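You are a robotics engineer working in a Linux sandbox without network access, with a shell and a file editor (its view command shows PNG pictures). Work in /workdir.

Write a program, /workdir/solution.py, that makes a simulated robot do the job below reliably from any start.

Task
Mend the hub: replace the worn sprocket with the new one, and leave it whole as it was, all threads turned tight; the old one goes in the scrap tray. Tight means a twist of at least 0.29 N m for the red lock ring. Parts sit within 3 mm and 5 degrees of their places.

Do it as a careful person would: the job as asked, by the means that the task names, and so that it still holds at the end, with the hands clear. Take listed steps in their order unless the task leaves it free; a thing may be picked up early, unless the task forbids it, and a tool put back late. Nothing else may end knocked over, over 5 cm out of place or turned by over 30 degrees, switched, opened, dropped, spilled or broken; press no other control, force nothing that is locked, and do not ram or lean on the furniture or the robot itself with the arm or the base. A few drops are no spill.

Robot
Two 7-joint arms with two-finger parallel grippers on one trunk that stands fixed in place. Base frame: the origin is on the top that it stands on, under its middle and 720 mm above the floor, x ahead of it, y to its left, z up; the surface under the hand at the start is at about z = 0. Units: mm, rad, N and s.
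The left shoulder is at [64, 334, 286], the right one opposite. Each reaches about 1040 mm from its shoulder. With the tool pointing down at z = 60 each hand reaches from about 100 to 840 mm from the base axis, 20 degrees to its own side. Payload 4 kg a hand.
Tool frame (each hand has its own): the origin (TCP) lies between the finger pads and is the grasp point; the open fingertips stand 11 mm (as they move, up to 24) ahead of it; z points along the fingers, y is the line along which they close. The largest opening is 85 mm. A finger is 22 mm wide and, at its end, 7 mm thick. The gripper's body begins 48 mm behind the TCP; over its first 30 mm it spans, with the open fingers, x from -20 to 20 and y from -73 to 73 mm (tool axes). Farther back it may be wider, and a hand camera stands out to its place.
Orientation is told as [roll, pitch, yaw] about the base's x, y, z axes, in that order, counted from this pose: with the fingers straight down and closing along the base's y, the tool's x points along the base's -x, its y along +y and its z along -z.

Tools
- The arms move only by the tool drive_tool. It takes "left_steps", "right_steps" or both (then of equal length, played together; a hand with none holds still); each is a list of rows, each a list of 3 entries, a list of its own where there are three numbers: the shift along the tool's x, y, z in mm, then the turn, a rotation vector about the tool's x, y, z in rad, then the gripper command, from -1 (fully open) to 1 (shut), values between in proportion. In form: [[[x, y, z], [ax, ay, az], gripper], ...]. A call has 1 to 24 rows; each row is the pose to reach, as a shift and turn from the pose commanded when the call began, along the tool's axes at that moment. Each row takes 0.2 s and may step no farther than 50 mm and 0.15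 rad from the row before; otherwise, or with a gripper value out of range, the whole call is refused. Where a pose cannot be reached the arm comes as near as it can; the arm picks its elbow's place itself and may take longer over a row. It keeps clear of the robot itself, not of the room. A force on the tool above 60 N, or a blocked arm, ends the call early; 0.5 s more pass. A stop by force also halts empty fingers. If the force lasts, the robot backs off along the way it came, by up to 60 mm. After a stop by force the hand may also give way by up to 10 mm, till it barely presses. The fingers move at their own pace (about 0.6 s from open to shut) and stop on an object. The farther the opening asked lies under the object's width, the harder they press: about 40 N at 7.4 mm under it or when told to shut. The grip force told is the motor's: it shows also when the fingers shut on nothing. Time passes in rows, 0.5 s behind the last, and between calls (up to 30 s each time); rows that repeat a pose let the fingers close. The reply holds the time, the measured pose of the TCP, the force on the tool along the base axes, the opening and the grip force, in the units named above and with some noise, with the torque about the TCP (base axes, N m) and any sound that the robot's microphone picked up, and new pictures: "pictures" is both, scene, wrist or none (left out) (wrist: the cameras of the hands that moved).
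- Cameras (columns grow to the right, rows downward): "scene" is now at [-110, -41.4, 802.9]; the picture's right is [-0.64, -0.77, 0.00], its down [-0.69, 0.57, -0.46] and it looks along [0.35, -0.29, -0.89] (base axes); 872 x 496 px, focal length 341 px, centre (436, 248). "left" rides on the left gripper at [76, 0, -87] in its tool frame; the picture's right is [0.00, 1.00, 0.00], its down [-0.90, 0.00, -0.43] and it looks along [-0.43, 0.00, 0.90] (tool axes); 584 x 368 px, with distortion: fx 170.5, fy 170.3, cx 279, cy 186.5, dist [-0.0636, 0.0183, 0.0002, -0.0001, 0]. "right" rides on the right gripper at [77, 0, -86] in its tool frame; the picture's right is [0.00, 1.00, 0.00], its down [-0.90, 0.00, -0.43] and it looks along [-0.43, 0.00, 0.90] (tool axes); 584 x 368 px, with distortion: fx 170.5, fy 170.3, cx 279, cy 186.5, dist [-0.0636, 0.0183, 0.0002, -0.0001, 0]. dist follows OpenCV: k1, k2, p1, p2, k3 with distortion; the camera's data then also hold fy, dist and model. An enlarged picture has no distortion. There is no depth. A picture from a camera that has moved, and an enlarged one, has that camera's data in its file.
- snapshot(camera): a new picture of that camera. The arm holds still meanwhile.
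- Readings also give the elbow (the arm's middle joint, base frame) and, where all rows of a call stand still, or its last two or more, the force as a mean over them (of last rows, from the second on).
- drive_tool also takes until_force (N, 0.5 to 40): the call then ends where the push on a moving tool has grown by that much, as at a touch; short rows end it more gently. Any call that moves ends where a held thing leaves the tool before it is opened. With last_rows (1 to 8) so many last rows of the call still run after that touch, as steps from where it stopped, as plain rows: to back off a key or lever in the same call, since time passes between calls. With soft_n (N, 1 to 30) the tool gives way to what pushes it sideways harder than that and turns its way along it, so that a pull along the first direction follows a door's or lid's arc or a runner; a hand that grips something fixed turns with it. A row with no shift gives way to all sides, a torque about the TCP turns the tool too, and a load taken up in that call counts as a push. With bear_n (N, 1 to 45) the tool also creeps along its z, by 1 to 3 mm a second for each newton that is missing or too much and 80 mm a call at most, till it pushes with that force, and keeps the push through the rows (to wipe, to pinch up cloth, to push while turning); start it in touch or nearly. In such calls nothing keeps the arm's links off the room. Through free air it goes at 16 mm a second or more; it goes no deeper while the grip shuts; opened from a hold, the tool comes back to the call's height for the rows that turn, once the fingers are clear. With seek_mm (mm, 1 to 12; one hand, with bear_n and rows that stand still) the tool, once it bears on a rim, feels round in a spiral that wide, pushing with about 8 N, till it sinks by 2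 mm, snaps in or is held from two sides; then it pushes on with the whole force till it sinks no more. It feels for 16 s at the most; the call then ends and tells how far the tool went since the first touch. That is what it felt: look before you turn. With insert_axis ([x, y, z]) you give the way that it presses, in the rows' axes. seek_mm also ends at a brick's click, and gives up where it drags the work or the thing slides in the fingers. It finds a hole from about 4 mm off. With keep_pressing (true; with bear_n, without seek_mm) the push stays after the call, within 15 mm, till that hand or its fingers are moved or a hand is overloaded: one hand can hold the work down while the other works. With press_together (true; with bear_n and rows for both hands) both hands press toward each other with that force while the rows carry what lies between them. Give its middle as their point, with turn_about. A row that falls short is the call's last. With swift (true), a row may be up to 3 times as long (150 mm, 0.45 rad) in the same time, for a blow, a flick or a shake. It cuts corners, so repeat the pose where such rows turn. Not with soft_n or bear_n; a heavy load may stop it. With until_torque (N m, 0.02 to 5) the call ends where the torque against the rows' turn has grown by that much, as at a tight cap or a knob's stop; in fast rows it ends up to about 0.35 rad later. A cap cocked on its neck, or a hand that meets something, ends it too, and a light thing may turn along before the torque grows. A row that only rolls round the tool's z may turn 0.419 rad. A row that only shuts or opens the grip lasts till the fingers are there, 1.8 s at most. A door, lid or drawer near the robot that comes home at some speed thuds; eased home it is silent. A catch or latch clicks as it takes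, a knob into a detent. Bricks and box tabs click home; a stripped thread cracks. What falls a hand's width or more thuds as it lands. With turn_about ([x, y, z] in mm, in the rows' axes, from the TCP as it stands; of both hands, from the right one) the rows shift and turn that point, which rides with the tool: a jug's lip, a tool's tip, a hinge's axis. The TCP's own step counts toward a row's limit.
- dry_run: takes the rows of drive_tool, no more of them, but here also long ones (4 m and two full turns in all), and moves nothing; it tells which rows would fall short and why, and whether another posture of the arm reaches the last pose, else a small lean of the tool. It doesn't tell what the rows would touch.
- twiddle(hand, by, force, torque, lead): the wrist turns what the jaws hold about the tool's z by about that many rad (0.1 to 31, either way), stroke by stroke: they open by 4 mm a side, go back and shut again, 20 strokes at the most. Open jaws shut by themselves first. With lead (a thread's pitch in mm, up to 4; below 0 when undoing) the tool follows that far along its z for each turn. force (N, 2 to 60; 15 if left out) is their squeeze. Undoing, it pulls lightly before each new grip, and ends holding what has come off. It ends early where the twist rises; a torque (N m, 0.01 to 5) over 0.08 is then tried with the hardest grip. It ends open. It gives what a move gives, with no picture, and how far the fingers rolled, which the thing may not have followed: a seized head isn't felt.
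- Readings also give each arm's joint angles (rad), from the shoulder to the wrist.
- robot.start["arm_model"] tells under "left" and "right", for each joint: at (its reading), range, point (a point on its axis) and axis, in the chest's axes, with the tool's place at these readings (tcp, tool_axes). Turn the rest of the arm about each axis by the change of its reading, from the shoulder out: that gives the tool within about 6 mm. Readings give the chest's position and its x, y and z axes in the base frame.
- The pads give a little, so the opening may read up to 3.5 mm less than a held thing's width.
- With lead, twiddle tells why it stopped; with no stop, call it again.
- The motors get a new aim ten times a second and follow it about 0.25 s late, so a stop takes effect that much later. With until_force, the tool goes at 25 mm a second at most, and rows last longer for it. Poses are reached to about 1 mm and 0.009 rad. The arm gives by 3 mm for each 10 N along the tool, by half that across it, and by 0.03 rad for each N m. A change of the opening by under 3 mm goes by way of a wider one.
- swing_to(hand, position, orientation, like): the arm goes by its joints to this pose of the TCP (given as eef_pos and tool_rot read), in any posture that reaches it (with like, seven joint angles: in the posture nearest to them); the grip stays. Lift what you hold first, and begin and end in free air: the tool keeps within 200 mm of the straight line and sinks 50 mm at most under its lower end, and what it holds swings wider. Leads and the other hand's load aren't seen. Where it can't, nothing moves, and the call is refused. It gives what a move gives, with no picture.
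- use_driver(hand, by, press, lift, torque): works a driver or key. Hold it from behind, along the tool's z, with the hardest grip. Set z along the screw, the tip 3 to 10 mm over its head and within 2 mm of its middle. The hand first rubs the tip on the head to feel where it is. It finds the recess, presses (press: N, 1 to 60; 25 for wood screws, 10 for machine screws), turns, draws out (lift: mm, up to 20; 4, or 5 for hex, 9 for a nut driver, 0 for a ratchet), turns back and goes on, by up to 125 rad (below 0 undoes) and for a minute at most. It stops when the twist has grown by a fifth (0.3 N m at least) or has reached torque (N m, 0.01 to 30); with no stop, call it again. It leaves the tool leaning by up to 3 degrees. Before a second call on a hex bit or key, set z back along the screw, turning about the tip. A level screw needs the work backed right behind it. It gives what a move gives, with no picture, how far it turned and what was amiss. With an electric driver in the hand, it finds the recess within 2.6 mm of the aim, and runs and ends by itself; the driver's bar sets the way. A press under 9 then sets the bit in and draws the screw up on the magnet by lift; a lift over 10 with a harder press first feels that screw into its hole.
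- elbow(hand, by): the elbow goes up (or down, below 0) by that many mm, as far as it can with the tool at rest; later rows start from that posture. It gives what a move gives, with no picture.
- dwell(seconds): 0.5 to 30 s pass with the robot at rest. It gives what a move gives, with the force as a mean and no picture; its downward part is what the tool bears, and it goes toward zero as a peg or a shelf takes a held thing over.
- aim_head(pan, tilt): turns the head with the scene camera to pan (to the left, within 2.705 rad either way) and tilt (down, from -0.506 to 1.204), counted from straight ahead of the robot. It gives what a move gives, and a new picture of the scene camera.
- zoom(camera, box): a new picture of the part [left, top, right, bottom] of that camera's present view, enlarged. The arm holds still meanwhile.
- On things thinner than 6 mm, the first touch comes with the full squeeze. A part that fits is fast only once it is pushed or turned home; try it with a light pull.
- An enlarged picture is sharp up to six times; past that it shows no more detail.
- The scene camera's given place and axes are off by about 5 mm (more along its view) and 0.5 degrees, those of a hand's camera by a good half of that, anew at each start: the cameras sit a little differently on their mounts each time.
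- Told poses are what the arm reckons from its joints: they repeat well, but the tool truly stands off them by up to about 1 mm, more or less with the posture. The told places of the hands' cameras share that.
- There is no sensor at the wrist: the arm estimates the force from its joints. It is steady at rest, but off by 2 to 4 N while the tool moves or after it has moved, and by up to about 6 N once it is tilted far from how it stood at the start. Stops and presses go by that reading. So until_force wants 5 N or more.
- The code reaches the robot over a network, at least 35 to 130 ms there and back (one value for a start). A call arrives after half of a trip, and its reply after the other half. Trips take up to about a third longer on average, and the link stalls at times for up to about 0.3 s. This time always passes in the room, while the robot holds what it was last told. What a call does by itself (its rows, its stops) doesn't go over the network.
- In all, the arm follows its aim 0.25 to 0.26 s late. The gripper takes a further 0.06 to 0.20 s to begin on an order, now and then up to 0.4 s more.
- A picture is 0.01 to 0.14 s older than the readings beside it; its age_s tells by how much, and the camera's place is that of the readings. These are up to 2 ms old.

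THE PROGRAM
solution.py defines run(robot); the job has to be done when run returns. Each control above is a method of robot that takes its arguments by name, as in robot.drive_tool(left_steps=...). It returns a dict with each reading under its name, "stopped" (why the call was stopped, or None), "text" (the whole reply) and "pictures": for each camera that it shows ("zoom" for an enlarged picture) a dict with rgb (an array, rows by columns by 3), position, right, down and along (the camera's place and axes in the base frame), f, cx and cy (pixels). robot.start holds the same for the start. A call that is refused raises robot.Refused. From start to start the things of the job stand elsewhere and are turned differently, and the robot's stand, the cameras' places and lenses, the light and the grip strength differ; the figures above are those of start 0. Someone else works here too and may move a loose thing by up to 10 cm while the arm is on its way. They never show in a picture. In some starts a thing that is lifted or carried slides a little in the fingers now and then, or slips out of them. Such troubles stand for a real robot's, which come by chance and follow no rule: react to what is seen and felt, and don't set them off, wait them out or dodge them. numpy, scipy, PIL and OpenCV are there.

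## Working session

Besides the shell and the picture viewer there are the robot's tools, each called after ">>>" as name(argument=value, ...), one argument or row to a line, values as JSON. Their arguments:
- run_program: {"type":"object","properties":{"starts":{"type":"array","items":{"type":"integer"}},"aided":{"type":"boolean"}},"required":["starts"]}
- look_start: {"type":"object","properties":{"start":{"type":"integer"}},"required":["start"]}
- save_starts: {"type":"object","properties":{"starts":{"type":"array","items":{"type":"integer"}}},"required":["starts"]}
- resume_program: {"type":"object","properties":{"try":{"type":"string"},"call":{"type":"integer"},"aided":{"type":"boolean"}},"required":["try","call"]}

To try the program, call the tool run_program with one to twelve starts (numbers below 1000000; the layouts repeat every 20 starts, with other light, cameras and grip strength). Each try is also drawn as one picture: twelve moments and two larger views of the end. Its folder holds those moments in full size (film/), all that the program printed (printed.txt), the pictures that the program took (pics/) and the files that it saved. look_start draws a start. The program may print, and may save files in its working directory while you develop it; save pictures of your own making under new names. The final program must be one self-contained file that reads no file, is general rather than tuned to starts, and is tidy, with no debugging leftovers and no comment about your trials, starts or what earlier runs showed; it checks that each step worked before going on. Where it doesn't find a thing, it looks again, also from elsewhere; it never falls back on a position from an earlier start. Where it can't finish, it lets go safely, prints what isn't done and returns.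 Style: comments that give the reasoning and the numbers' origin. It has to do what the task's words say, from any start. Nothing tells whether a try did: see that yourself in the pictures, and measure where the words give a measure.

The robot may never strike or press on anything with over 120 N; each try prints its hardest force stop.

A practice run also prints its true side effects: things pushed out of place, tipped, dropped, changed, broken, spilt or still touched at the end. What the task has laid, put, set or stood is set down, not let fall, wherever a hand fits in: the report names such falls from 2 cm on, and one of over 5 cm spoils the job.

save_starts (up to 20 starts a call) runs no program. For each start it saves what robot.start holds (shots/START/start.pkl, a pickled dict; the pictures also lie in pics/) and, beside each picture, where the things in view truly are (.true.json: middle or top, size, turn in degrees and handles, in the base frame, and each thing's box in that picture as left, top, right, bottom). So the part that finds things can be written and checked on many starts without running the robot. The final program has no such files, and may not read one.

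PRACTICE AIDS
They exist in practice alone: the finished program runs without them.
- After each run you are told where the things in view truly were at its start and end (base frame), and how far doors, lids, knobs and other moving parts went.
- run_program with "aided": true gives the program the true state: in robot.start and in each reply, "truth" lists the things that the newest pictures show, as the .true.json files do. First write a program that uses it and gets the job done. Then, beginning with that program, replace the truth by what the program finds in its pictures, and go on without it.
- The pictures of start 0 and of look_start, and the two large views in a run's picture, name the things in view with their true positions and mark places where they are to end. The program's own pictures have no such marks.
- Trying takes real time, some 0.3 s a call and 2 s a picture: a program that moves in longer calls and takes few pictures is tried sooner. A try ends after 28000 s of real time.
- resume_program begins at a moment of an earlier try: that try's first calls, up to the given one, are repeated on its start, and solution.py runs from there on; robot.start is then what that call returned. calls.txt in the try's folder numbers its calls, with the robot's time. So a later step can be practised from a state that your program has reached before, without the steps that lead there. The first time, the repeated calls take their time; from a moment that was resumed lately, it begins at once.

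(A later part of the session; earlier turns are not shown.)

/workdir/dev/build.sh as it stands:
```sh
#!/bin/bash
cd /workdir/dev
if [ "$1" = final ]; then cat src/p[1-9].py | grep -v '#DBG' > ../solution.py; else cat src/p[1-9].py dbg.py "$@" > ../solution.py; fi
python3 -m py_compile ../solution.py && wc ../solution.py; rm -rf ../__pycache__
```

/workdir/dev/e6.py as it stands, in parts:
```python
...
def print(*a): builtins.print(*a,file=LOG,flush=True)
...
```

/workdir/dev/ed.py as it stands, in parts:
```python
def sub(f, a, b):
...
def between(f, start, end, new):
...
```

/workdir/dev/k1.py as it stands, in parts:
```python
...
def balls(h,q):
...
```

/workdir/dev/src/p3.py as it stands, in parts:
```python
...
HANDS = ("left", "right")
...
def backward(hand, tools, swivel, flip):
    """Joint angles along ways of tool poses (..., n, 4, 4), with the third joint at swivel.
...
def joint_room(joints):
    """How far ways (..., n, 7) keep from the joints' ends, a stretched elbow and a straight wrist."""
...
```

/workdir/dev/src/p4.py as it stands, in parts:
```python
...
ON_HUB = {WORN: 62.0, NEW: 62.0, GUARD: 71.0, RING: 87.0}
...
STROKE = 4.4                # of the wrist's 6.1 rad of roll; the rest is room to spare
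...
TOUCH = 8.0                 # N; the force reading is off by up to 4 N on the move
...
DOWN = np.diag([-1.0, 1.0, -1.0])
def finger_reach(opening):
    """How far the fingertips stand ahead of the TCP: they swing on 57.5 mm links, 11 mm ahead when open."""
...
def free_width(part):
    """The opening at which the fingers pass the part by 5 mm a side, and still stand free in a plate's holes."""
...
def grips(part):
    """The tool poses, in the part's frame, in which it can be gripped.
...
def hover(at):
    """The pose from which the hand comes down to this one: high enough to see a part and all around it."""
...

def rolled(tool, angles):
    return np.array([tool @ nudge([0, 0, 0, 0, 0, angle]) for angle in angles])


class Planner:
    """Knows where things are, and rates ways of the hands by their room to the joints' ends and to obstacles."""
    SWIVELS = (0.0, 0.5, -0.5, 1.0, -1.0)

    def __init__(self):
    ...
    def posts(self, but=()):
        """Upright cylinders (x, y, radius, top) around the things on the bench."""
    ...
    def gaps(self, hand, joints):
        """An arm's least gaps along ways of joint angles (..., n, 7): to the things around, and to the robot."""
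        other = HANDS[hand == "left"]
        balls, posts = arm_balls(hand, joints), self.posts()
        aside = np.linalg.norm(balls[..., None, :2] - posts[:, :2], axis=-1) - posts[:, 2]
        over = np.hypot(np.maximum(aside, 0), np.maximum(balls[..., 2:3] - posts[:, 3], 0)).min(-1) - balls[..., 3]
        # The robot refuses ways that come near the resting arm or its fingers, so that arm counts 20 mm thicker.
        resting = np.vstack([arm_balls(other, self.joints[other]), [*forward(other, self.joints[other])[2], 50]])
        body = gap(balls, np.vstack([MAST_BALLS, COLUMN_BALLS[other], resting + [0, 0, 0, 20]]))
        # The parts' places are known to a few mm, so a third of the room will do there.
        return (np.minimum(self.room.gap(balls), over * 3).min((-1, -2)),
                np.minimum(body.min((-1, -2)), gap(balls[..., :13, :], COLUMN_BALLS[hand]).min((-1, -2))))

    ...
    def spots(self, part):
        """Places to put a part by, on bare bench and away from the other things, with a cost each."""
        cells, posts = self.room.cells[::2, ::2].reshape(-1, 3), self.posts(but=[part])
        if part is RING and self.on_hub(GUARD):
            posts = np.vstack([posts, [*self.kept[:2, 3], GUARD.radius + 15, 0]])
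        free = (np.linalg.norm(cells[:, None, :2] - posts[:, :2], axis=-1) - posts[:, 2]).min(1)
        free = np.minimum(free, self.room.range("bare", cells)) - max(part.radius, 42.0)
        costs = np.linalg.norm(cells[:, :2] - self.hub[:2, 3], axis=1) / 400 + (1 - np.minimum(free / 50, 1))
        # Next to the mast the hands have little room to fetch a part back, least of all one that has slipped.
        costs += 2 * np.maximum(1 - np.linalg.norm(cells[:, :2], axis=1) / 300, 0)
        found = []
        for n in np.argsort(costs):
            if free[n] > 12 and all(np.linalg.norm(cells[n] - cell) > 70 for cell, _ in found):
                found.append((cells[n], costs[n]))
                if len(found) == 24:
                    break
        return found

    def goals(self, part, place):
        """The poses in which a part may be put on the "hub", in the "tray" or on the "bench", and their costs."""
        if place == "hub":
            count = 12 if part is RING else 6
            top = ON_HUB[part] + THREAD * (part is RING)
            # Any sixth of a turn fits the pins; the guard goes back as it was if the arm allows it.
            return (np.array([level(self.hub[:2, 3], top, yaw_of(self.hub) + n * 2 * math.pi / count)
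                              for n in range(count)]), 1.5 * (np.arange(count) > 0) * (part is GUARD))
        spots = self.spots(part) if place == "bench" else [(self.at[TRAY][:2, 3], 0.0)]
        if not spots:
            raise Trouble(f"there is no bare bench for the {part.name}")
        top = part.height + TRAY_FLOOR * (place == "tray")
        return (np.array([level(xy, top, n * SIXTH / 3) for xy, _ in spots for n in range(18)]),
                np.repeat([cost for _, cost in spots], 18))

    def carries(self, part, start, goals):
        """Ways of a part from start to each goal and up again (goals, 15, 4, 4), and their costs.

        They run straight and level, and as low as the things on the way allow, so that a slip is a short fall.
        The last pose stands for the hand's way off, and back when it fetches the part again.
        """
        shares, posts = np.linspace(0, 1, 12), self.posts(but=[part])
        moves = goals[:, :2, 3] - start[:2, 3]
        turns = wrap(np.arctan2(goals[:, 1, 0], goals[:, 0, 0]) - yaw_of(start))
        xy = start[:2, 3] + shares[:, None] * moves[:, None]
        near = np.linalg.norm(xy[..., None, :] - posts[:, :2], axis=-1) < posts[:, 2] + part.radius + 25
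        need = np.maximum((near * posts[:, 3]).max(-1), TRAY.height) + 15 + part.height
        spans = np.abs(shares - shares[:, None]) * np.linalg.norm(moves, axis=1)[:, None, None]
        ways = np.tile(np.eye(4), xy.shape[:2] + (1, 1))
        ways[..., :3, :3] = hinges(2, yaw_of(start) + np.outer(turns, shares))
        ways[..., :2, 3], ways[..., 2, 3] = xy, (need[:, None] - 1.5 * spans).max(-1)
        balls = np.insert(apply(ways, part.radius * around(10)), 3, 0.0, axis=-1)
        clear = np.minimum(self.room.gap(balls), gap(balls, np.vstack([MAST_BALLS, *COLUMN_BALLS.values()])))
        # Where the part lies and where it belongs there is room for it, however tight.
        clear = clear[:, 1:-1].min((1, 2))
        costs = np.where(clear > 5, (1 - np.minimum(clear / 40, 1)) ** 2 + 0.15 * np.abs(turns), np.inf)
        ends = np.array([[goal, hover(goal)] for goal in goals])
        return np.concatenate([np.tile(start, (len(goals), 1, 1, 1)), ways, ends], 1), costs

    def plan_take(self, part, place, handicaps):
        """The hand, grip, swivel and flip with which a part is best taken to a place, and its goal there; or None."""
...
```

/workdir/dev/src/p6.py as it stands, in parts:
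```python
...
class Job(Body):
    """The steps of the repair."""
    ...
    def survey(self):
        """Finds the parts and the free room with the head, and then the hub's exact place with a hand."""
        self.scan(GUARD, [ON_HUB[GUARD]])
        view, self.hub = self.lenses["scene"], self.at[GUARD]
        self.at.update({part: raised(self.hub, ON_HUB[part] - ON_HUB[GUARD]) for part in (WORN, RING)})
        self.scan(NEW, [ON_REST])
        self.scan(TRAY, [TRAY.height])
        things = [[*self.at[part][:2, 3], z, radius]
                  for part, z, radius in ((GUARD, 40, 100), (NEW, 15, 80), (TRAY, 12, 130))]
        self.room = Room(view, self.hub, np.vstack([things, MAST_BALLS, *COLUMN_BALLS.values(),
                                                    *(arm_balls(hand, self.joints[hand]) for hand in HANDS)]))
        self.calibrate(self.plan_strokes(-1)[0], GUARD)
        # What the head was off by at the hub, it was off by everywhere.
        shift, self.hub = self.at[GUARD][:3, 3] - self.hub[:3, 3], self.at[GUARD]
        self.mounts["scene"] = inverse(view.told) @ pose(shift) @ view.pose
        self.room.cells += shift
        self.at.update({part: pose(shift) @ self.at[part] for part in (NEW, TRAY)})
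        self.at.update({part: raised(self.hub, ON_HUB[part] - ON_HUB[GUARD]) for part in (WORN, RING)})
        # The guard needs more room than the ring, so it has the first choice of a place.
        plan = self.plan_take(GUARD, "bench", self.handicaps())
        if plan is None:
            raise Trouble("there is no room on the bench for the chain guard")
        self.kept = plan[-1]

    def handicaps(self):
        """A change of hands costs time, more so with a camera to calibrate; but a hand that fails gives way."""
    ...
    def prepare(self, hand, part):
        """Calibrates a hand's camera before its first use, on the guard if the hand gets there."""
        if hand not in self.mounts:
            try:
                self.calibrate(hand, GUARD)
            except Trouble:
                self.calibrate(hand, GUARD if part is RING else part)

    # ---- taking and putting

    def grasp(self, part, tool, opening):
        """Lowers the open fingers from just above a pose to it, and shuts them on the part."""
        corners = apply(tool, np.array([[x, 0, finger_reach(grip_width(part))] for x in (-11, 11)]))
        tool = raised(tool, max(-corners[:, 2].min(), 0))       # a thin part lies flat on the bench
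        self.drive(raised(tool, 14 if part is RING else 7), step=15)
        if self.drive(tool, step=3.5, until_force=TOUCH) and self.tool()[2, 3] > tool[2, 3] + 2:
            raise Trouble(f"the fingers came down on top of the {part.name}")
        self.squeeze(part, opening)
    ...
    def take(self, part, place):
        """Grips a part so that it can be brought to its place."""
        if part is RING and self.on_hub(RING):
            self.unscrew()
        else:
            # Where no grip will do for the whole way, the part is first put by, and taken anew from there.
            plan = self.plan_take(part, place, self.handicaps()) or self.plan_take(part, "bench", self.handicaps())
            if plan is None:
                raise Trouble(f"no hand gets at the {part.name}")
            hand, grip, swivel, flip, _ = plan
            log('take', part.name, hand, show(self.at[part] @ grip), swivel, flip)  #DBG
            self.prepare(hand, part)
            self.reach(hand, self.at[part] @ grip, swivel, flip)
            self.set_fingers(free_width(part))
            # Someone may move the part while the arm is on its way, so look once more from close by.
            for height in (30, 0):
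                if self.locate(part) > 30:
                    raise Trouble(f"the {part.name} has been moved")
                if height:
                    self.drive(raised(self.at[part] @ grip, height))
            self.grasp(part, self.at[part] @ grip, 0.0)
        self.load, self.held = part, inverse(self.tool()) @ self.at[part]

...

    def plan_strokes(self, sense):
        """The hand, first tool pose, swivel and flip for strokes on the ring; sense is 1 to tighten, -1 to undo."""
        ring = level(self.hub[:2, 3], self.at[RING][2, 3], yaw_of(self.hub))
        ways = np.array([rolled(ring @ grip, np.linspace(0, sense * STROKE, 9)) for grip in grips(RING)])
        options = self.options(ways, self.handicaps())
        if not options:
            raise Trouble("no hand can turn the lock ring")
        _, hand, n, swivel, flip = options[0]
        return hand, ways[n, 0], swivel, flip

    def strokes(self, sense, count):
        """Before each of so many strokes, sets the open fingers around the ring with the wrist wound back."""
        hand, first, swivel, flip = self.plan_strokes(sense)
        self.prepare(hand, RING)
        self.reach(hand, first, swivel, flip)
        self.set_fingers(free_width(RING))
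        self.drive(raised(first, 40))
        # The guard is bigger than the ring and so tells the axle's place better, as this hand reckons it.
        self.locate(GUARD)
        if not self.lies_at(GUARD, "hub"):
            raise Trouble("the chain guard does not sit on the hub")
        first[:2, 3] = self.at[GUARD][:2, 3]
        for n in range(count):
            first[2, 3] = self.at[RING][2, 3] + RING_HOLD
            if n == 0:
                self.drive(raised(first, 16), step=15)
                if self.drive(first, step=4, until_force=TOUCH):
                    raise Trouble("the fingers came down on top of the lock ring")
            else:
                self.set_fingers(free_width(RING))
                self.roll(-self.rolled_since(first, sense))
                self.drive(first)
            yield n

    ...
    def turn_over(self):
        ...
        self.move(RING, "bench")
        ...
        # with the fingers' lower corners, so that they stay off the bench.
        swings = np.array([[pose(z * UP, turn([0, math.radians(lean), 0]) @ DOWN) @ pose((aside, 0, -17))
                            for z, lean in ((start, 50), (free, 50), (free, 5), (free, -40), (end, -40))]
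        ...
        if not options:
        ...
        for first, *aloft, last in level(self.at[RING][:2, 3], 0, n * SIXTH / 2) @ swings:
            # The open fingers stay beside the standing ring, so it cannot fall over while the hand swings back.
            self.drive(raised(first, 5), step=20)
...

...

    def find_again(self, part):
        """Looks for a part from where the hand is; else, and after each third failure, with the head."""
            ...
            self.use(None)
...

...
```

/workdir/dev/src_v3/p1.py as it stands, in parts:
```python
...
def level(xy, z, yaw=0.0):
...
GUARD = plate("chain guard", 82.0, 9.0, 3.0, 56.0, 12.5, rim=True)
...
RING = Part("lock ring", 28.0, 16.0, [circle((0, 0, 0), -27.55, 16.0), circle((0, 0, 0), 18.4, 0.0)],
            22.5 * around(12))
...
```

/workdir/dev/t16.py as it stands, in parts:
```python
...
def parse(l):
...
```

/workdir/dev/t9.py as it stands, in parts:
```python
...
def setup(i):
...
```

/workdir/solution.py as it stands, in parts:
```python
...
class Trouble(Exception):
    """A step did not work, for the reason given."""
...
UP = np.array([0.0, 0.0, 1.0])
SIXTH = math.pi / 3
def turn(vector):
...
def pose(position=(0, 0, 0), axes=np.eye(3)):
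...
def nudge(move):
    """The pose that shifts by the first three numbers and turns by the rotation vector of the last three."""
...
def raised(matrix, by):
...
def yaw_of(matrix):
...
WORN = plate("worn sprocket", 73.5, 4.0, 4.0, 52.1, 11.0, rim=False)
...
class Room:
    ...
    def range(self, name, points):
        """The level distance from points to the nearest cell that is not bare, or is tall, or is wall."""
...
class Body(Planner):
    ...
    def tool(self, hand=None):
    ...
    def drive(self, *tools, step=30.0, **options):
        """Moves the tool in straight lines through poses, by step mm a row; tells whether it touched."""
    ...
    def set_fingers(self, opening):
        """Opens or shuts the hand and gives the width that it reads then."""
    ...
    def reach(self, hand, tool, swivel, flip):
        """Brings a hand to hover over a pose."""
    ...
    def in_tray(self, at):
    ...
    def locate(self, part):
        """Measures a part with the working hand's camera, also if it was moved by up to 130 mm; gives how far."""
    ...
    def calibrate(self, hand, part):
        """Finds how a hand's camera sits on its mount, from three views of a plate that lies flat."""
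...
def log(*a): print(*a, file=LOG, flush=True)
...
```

View /workdir/runs/029_start21/film.png

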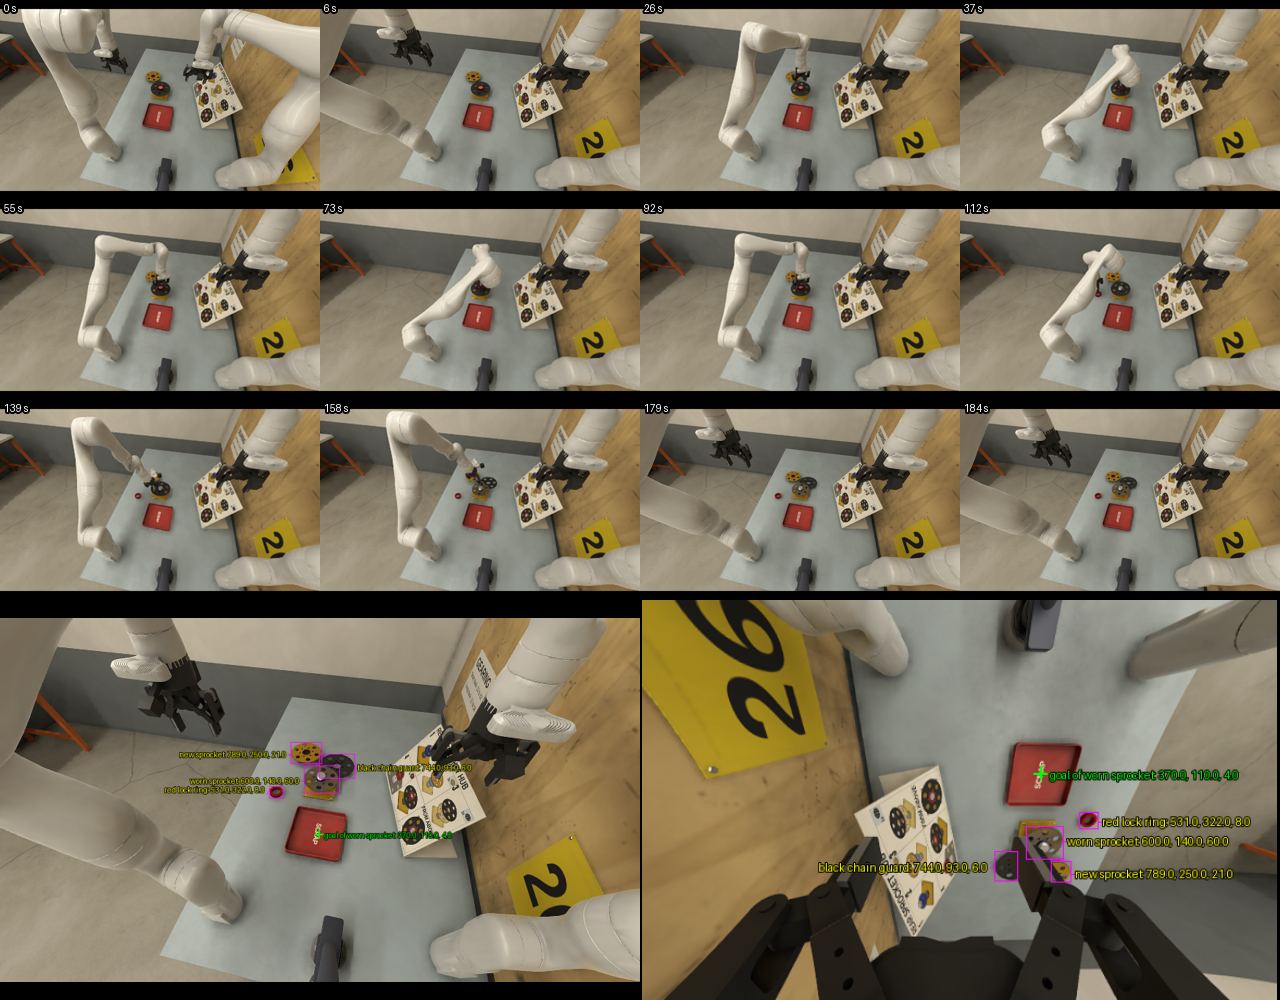

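```bash
cd /workdir/dev; cat t9.py | head -40; cat > t25.py <<'EOF'
from t9 import *
P=setup(21); P.at[RING]=level((531,322),16); P.at[GUARD]=level((746.2,91.9),9,math.radians(43.3))
print(P.hub[:3,3], P.posts().round())
start=P.at[GUARD]
for n,g in enumerate(grips(GUARD)):
  t=np.array([start@g,hover(start@g)])
  for hand in HANDS:
    out=[]
    for sw in P.SWIVELS:
        q=backward(hand,t,sw,1); out.append('j%.2f c%d,%d'%(joint_room(q),*P.gaps(hand,q)))
    print(n,hand,(t[0][:3,2]).round(2),out)
print(P.plan_take(GUARD,'bench',{h:0 for h in HANDS}))
EOF
python3 t25.py; cd ../runs; grep -n "DROP lock ring" -A75 029_start24/log.txt | cut -c1-200 | grep -v "   #" | head -60
```

```text
from t2 import *
import sys
def setup(i):
    s=S(i); st=s['state']; v=View(s['survey']['pictures']['scene'])
    H=search(v,GUARD,[level((450,0),71)],650,2.5)[0]; N=search(v,NEW,[level((450,0),23)],650,2.5)[0]
    r=v.reds(); Y=search(v,TRAY,[level((450,0),25)],650,4)[0]; Y,q=fit(v,TRAY,Y,SLIDE,8)
    P=Planner(); P.hub=H; P.at={GUARD:H,WORN:raised(H,-9),RING:raised(H,16),NEW:N,TRAY:Y}; P.joints={h:np.array(st[h+'_joint angles']) for h in HANDS}
    known=np.vstack([arm_balls(h,P.joints[h]) for h in HANDS]+[MAST_BALLS,*COLUMN_BALLS.values(),[*H[:2,3],40,100],[*N[:2,3],15,80],[*Y[:2,3],12,130]])
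    P.room=Room(v,H,known); return P
def sim(P,part,place,hc):
    t0=time.time()
    try: hand,grip,sw,fl=P.plan_take(part,place,hc)
    except Trouble as e: return 'FAIL '+part.name,None
    g,gc=P.goals(part,place); w,wc=P.carries(part,P.at[part],g); r=P.rate(hand,w@grip,sw,fl); k=np.argmin(r+gc+wc)
    q=backward(hand,w[k]@grip,sw,fl); d=lambda T:round(math.degrees(math.atan2(T[1,2],T[0,2])))
    o='%s %s%s %.1f%s j%.2f c%d'%(part.name[:2],hand[0].upper(),'' if part is RING else '%d>%d'%(d(P.at[part]@grip),d(g[k]@grip)),sw,'+-'[fl<0],joint_room(q),P.clearance(hand,q))+(' @%d'%apart(g[k],P.hub) if place=='bench' else '')
    if time.time()-t0>2: o+=' T%d'%(time.time()-t0)
    P.at[part]=g[k]; return o,hand
if __name__=='__main__':
  assert np.allclose(grips(GUARD)[0][:3,2],[.7071,0,-.7071],atol=1e-3) and grips(GUARD)[0][2,0]>0
  for i in range(20,40):
    P=setup(i); hc={h:0 for h in HANDS}
    o=P.options(np.array([rolled(P.at[RING]@g,np.linspace(0,-STROKE,9)) for g in grips(RING)]),hc)
    out=['stroke %s %.2f'%(o[0][1][0],o[0][0]) if o else 'NOSTROKE']
    for part,place in((RING,'bench'),(GUARD,'bench'),(WORN,'tray'),(NEW,'hub'),(GUARD,'hub'),(RING,'hub')):
        t,hand=sim(P,part,place,hc); out.append(t); hc={h:0.3*(h!=hand) for h in HANDS}
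    print(i,' | '.join(out),flush=True)
[605.  147.5  71. ] [[605. 148.  82.  83.]
 [605. 148. 100.  22.]
 [746.  92.  82.   9.]
 [605. 148.  74.  62.]
 [531. 322.  28.  16.]
 [798. 260.  74.  23.]
 [366. 118. 135.  25.]]
0 left [ 0.36  0.34 -0.87] ['j0.51 c-51,180', 'j0.51 c-51,135', 'j0.51 c-51,220', 'j0.51 c-51,100', 'j0.48 c-51,238']
0 right [ 0.36  0.34 -0.87] ['j0.34 c-51,250', 'j0.52 c-51,233', 'j0.38 c-51,265', 'j0.72 c-51,202', 'j0.62 c-51,276']
1 left [-0.12  0.49 -0.87] ['j-0.30 c-69,238', 'j-0.30 c-69,238', 'j-0.30 c-69,238', 'j-0.30 c-69,238', 'j-0.30 c-69,238']
1 right [-0.12  0.49 -0.87] ['j-0.30 c-33,261', 'j-0.30 c-33,261', 'j-0.30 c-33,261', 'j-0.30 c-33,261', 'j-0.30 c-33,261']
2 left [-0.48  0.14 -0.87] ['j-0.30 c-76,260', 'j-0.30 c-76,260', 'j-0.30 c-76,260', 'j-0.30 c-76,260', 'j-0.30 c-76,260']
2 right [-0.48  0.14 -0.87] ['j-0.30 c-34,254', 'j-0.30 c-34,254', 'j-0.30 c-34,254', 'j-0.30 c-34,254', 'j-0.30 c-34,254']
3 left [-0.36 -0.34 -0.87] ['j-0.30 c-69,275', 'j-0.30 c-69,275', 'j-0.30 c-69,275', 'j-0.30 c-69,275', 'j-0.30 c-69,275']
3 right [-0.36 -0.34 -0.87] ['j-0.30 c11,238', 'j-0.30 c11,238', 'j-0.30 c11,238', 'j-0.30 c11,238', 'j-0.30 c11,238']
4 left [ 0.12 -0.49 -0.87] ['j0.61 c-69,278', 'j0.61 c-69,265', 'j0.61 c-69,290', 'j0.54 c-69,251', 'j0.61 c-69,300']
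4 right [ 0.12 -0.49 -0.87] ['j-0.30 c-72,216', 'j-0.30 c-72,216', 'j-0.30 c-72,216', 'j-0.30 c-72,216', 'j-0.30 c-72,216']
5 left [ 0.48 -0.14 -0.87] ['j0.08 c-73,261', 'j0.26 c-73,176', 'j0.31 c-73,277', 'j0.63 c-73,108', 'j0.68 c-73,292']
5 right [ 0.48 -0.14 -0.87] ['j0.22 c-73,219', 'j0.22 c-73,201', 'j0.22 c-73,221', 'j0.22 c-73,181', 'j0.22 c-73,221']
None
677:DROP lock ring [302.5 204.5  57.1] yaw 9.2 tilt [0.2 0.4]
680-TROUBLE the held thing left the tool
685-  fit lock ring [301.4 230.3  67.3] yaw 8.0 tilt [23.4 -4.1] share 0.22 rival 0.00
688-  fit lock ring [299.3 214.7  24.4] yaw 2.2 tilt [-6.1 24.7] share 0.69 rival 0.00
689-measure left lock ring [299.3 214.7  24.4] yaw 2.2 tilt [-6.1 24.7] 
690-TROUBLE no hand gets at the lock ring
693-travel [306.85 232.92 481.56] (0, True, 260.0) [-0.21 -0.1  -0.49  1.38 -0.05  1.85  2.85]
699-  fit lock ring [284.5 204.4  50.2] yaw 1.0 tilt [-13.4   8.8] share 0.40 rival 0.00
700-measure scene lock ring [284.5 204.4  50.2] yaw 1.0 tilt [-13.4   8.8] 
701-TROUBLE no hand gets at the lock ring
704-  fit lock ring [297.3 211.   27.3] yaw -3.0 tilt [-13.4   4.8] share 0.40 rival 0.00
705-measure scene lock ring [297.3 211.   27.3] yaw -3.0 tilt [-13.4   4.8] 
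706-TROUBLE no hand gets at the lock ring
709-  fit lock ring [282.6 203.3  53.9] yaw 1.1 tilt [-13.3   9.4] share 0.42 rival 0.00
710-measure scene lock ring [282.6 203.3  53.9] yaw 1.1 tilt [-13.3   9.4] 
711-take lock ring right [280.5 204.7  62.5] yaw -177.7 tilt [13.3 -9.4] 0.0 1
712-travel [280.5  204.74 260.  ] (0, True, 260.0) [1.32 0.83 0.   1.11 0.28 1.32 1.75]
714-REFUSED swing_to it found no way there; nothing moved
715-TRAVEL FAILED
716-travel [280.5  204.74 360.  ] (2, True, 360.0) [1.32 0.83 0.   1.11 0.28 1.32 1.75]
718-REFUSED swing_to it found no way there; nothing moved
719-TRAVEL FAILED
720-travel [280.5  204.74 378.18] (1, False, 460.0) [1.32 0.83 0.   1.11 0.28 1.32 1.75]
724-REFUSED swing_to it found no way there; nothing moved
725-TRAVEL FAILED
726-travel [280.5  204.74 160.  ] (0, True, 160.0) [1.32 0.83 0.   1.11 0.28 1.32 1.75]
731-  fit lock ring [281.1 205.6  56.1] yaw 4.7 tilt [1.8 3.7] share 0.20 rival 0.00
734-  fit lock ring [301.5 213.3  22.8] yaw -1.0 tilt [-4.7 23.8] share 0.58 rival 0.00
735-measure right lock ring [301.5 213.3  22.8] yaw -1.0 tilt [-4.7 23.8] 
736-TROUBLE the lock ring has been moved
741-  fit lock ring [301.4 213.3  23. ] yaw -1.3 tilt [-4.4 23.9] share 0.53 rival 0.00
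742-measure right lock ring [301.4 213.3  23. ] yaw -1.3 tilt [-4.4 23.9] 
743-TROUBLE no hand gets at the lock ring
746-travel [ 325.93 -255.26  477.47] (0, True, 260.0) [-1.36  0.25 -2.04  1.38  0.23  1.87  2.52]
748-TRAVEL FAILED
749-travel [ 325.93 -255.26  477.47] (2, True, 160.0) [-1.36  0.25 -2.04  1.38  0.23  1.87  2.52]
```

```bash
cd /workdir/dev; cp -r src src_v4; cat > /tmp/e.py <<'EOF'
from ed import *
# planner: room about points, shared by spots and the pull
sub('src/p4.py', '''def rolled(tool, angles):
    return np.array([tool @ nudge([0, 0, 0, 0, 0, angle]) for angle in angles])
''', '''def rolled(tool, angles):
    return np.array([tool @ nudge([0, 0, 0, 0, 0, angle]) for angle in angles])


def beside(points, posts):
    """The level distance from points (..., 2 or more) to each of some upright cylinders (x, y, radius, top)."""
    return np.linalg.norm(points[..., None, :2] - posts[:, :2], axis=-1) - posts[:, 2]
''')
sub('src/p4.py', '''        aside = np.linalg.norm(balls[..., None, :2] - posts[:, :2], axis=-1) - posts[:, 2]
        over = np.hypot(np.maximum(aside, 0), np.maximum(balls[..., 2:3] - posts[:, 3], 0)).min(-1) - balls[..., 3]
''', '''        aside, above = np.maximum(beside(balls, posts), 0), np.maximum(balls[..., 2:3] - posts[:, 3], 0)
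        over = np.hypot(aside, above).min(-1) - balls[..., 3]
''')
sub('src/p4.py', '''        free = (np.linalg.norm(cells[:, None, :2] - posts[:, :2], axis=-1) - posts[:, 2]).min(1)
        free = np.minimum(free, self.room.range("bare", cells)) - max(part.radius, 42.0)
''', '''        free = np.minimum(beside(cells, posts).min(1), self.room.range("bare", cells)) - max(part.radius, 42.0)
''')
sub('src/p4.py', '''        near = np.linalg.norm(xy[..., None, :] - posts[:, :2], axis=-1) < posts[:, 2] + part.radius + 25
''', '''        near = beside(xy, posts) < part.radius + 25
''')
sub('src/p4.py', '''                if len(found) == 24:
                    break
        return found
''', '''                if len(found) == 24:
                    break
        if not found:
            raise Trouble(f"there is no bare bench for the {part.name}")
        return found
''')
sub('src/p4.py', '''        if not spots:
            raise Trouble(f"there is no bare bench for the {part.name}")
''', '')

sub('src/p6.py', '''        self.calibrate(self.plan_strokes(-1)[0], GUARD)
''', '''        self.calibrate(self.choose(RING, self.stroke_ways(-1))[0], GUARD)
''')
sub('src/p6.py', '''    # ---- taking and putting
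''', '''    def choose(self, part, ways):
        """The hand, number of the way, swivel and flip that do best for one of some ways of tool poses."""
        options = self.options(ways, self.handicaps())
        if not options:
            raise Trouble(f"no hand gets at the {part.name}")
        return options[0][1:]

    def begin(self, part, ways):
        """Brings an open hand over the start of the best of some ways of tool poses, and gives that way."""
        hand, n, swivel, flip = self.choose(part, ways)
        self.prepare(hand, part)
        self.reach(hand, ways[n, 0], swivel, flip)
        self.set_fingers(free_width(part))
        return ways[n]

    def look_again(self, part):
        """Someone may move a part while the arm is on its way; gives the shift if the plan still does for it."""
        old = self.at[part]
        if self.locate(part) > 30:
            raise Trouble(f"the {part.name} has been moved")
        return pose((self.at[part][:3, 3] - old[:3, 3]) * [1, 1, 0])

    # ---- taking and putting
''')
sub('src/p6.py', '''            if plan is None:
                raise Trouble(f"no hand gets at the {part.name}")
            hand, grip''', '''            if plan is None:
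                self.drag(part)
                raise Trouble(f"no hand could grip the {part.name} where it lay")
            hand, grip''')
sub('src/p6.py', '''            # Someone may move the part while the arm is on its way, so look once more from close by.
            for height in (30, 0):
                if self.locate(part) > 30:
                    raise Trouble(f"the {part.name} has been moved")
                if height:
                    self.drive(raised(self.at[part] @ grip, height))
''', '''            self.look_again(part)
            self.drive(raised(self.at[part] @ grip, 30))
            self.look_again(part)
''')
between('src/p6.py', '    def plan_strokes(', '        self.drive(raised(first, 40))', '''    def stroke_ways(self, sense):
        """The ways of the tool for a stroke on the ring; sense is 1 to tighten, -1 to undo."""
        ring = level(self.hub[:2, 3], self.at[RING][2, 3], yaw_of(self.hub))
        return np.array([rolled(ring @ grip, np.linspace(0, sense * STROKE, 9)) for grip in grips(RING)])

    def strokes(self, sense, count):
        """Before each of so many strokes, sets the open fingers around the ring with the wrist wound back."""
        first = self.begin(RING, self.stroke_ways(sense))[0]
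''')
between('src/p6.py', '        swings = np.array([[pose(z * UP', '            # The open fingers stay beside', '''        swings = np.array([pose(z * UP, turn([0, math.radians(lean), 0]) @ DOWN) @ pose((aside, 0, -17))
                           for aside, start, end in ((6, lying, standing), (-6, standing, lying))
                           for z, lean in ((start, 50), (free, 50), (free, 5), (free, -40), (end, -40))])
        way = self.begin(RING, np.array([level(self.at[RING][:2, 3], 0, n * SIXTH / 2) @ swings for n in range(12)]))
        self.drive(way[1])
        for first, *aloft, last in np.split(self.look_again(RING) @ way, 2):
''')
sub('src/p6.py', '''    def find_again(self, part):''', '''    def drag(self, part):
        """Slides a part that has slipped into a tight place toward bare bench, with the shut fingers in its bore."""
        at = self.at[part]
        if at[2, 3] > ON_HUB[WORN] - 10 or self.in_tray(at):
            raise Trouble(f"no hand gets at the {part.name}")
        start = at[:3, 3] * [1, 1, 0]
        pulls = np.array([80 * (spot - start) / np.linalg.norm(spot - start + 1e-3) for spot, _ in self.spots(part)])
        # The best pull gains the most room, and draws a part that leans on something downhill.
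        room = np.minimum(beside(start + pulls, self.posts(but=[part])).min(1), self.room.range("tall", start + pulls))
        pull = pulls[np.argmax(room + 2 * pulls @ at[:3, 2])]
        hook = start + (max(at[2, 3] - part.height - 4, 0) + finger_reach(0.0)) * UP
        way = self.begin(part, np.array([[pose(hook + shift, turn(n * SIXTH / 2 * UP) @ DOWN)
                                          for shift in (0, pull, 130 * UP)] for n in range(12)]))
        first = self.look_again(part) @ way[0]
        self.set_fingers(0.0)
        self.drive(raised(first, part.height + 15))
        self.drive(raised(first, -3.0), step=3, until_force=TOUCH)
        self.drive(raised(self.tool(), 2.0))
        self.drive(pose(pull) @ self.aim, step=5, until_force=2 * TOUCH)
        self.at[part] = pose((self.tool()[:3, 3] - first[:3, 3]) * [1, 1, 0]) @ self.at[part]
        self.drive(raised(self.aim, 60), step=10)
        log('dragged', part.name, pull)  #DBG

    def find_again(self, part):''')
EOF
PYTHONPATH=. python3 /tmp/e.py
cat > dragt.py <<'EOF'

LIMIT = 1100
_take = Job.take
def take(self, part, place):
    if not hasattr(self, 'dragged'): self.dragged = set()
    if place == 'hub' and part in (RING, GUARD) and part not in self.dragged:
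        self.dragged.add(part); print('DRAG', part.name, self.at[part][:3, 3].round())
        self.drag(part); print(self.at[part][:3, 3].round())
        raise Trouble('dragged')
    return _take(self, part, place)
Job.take = take
EOF
./build.sh final; python3 -m pyflakes ../solution.py; awk 'length>120' ../solution.py; sed -n '/def turn_over/,/def fit_ring/p;/def strokes/,/def rolled_since/p' src/p6.py
```

```text
 1350  9475 71893 ../solution.py
    def strokes(self, sense, count):
        """Before each of so many strokes, sets the open fingers around the ring with the wrist wound back."""
        first = self.begin(RING, self.stroke_ways(sense))[0]
        self.drive(raised(first, 40))
        # The guard is bigger than the ring and so tells the axle's place better, as this hand reckons it.
        self.locate(GUARD)
        if not self.lies_at(GUARD, "hub"):
            raise Trouble("the chain guard does not sit on the hub")
        first[:2, 3] = self.at[GUARD][:2, 3]
        for n in range(count):
            first[2, 3] = self.at[RING][2, 3] + RING_HOLD
            if n == 0:
                self.drive(raised(first, 16), step=15)
                if self.drive(first, step=4, until_force=TOUCH):
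                    raise Trouble("the fingers came down on top of the lock ring")
            else:
                self.set_fingers(free_width(RING))
                self.roll(-self.rolled_since(first, sense))
                self.drive(first)
            yield n

    def rolled_since(self, first, sense):
    def turn_over(self):
        """Turns the ring over on the bench in two quarter turns; between them it stands on its edge."""
        self.move(RING, "bench")
        lying, standing, free = RING.height / 2, RING.radius, RING.radius + 20
        # The hand swings about the ring's middle, and leans less to the side of its camera. It holds the ring
        # with the fingers' lower corners, so that they stay off the bench.
        swings = np.array([pose(z * UP, turn([0, math.radians(lean), 0]) @ DOWN) @ pose((aside, 0, -17))
                           for aside, start, end in ((6, lying, standing), (-6, standing, lying))
                           for z, lean in ((start, 50), (free, 50), (free, 5), (free, -40), (end, -40))])
        way = self.begin(RING, np.array([level(self.at[RING][:2, 3], 0, n * SIXTH / 2) @ swings for n in range(12)]))
        self.drive(way[1])
        for first, *aloft, last in np.split(self.look_again(RING) @ way, 2):
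            # The open fingers stay beside the standing ring, so it cannot fall over while the hand swings back.
            self.drive(raised(first, 5), step=20)
            self.drive(first, step=2.5, until_force=TOUCH)
            self.squeeze(RING, 0.0)
            self.drive(*aloft, step=20)
            self.drive(raised(last, -2), step=2.5, until_force=TOUCH)
            self.set_fingers(free_width(RING))
        self.drive(raised(self.aim, 45), step=10)
    def fit_ring(self):
python3.13: No module named pyflakes
```

```bash
cd /workdir/dev; sed -i 's/self.drive(raised(self.tool(), 2.0))/self.drive(raised(self.tool(), 1.5))/' src/p6.py
cat > dragt.py <<'EOF'

_take, _move2 = Job.take, Job.move
def dropmode(self): return min(np.linalg.norm(self.hub[:2, 3] - xy) for xy in ((600, 140), (260, 0))) < 12
def move(self, part, place):
    return (_move2 if dropmode(self) else _move)(self, part, place)
def take(self, part, place):
    if not hasattr(self, 'dragged'): self.dragged = set()
    if not dropmode(self) and place == 'hub' and part in (RING, GUARD) and part not in self.dragged:
        self.dragged.add(part); print('DRAG', part.name, self.at[part][:3, 3].round())
        self.drag(part); print(self.at[part][:3, 3].round()); self.locate(part); print(self.at[part][:3, 3].round())
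        raise Trouble('dragged')
    return _take(self, part, place)
Job.take, Job.move = take, move
EOF
cat > lint.py <<'EOF'
import ast,re,sys,builtins
s=open('/workdir/solution.py').read(); t=ast.parse(s)
names=[n.name for n in ast.walk(t) if isinstance(n,(ast.FunctionDef,ast.ClassDef))]+[n.id for n in ast.walk(t) if isinstance(n,ast.Name) and isinstance(n.ctx,ast.Store)]+[n.attr for n in ast.walk(t) if isinstance(n,ast.Attribute) and isinstance(n.ctx,ast.Store)]+[a.asname or a.name for n in ast.walk(t) if isinstance(n,(ast.Import,ast.ImportFrom)) for a in n.names]+[n.arg for n in ast.walk(t) if isinstance(n,ast.arg)]
loads={n.id for n in ast.walk(t) if isinstance(n,ast.Name) and isinstance(n.ctx,ast.Load)}|{n.attr for n in ast.walk(t) if isinstance(n,ast.Attribute) and isinstance(n.ctx,ast.Load)}
print('unused',sorted(set(names)-loads))
print('undefined',sorted({n.id for n in ast.walk(t) if isinstance(n,ast.Name) and isinstance(n.ctx,ast.Load)}-set(names)-set(dir(builtins))))
print('self attrs undefined',sorted({n.attr for n in ast.walk(t) if isinstance(n,ast.Attribute) and isinstance(n.value,ast.Name) and n.value.id in('self','job')}-set(names)))
for f in ast.walk(t):
    if isinstance(f,ast.FunctionDef):
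        st={n.id for n in ast.walk(f) if isinstance(n,ast.Name) and isinstance(n.ctx,ast.Store)}|{a.arg for a in f.args.args}; ld={n.id for n in ast.walk(f) if isinstance(n,ast.Name) and isinstance(n.ctx,ast.Load)}
        if st-ld-{'_','self'}: print(f.name,st-ld-{'_','self'})
print('long',[i+1 for i,l in enumerate(s.split('\n')) if len(l)>120])
EOF
./build.sh final; python3 lint.py; ./build.sh drop.py dragt.py
```

```text
 1350  9475 71893 ../solution.py
unused ['_', 'run']
undefined ['refusal', 'trouble']
self attrs undefined []
long []
 1433 10046 77008 ../solution.py
```

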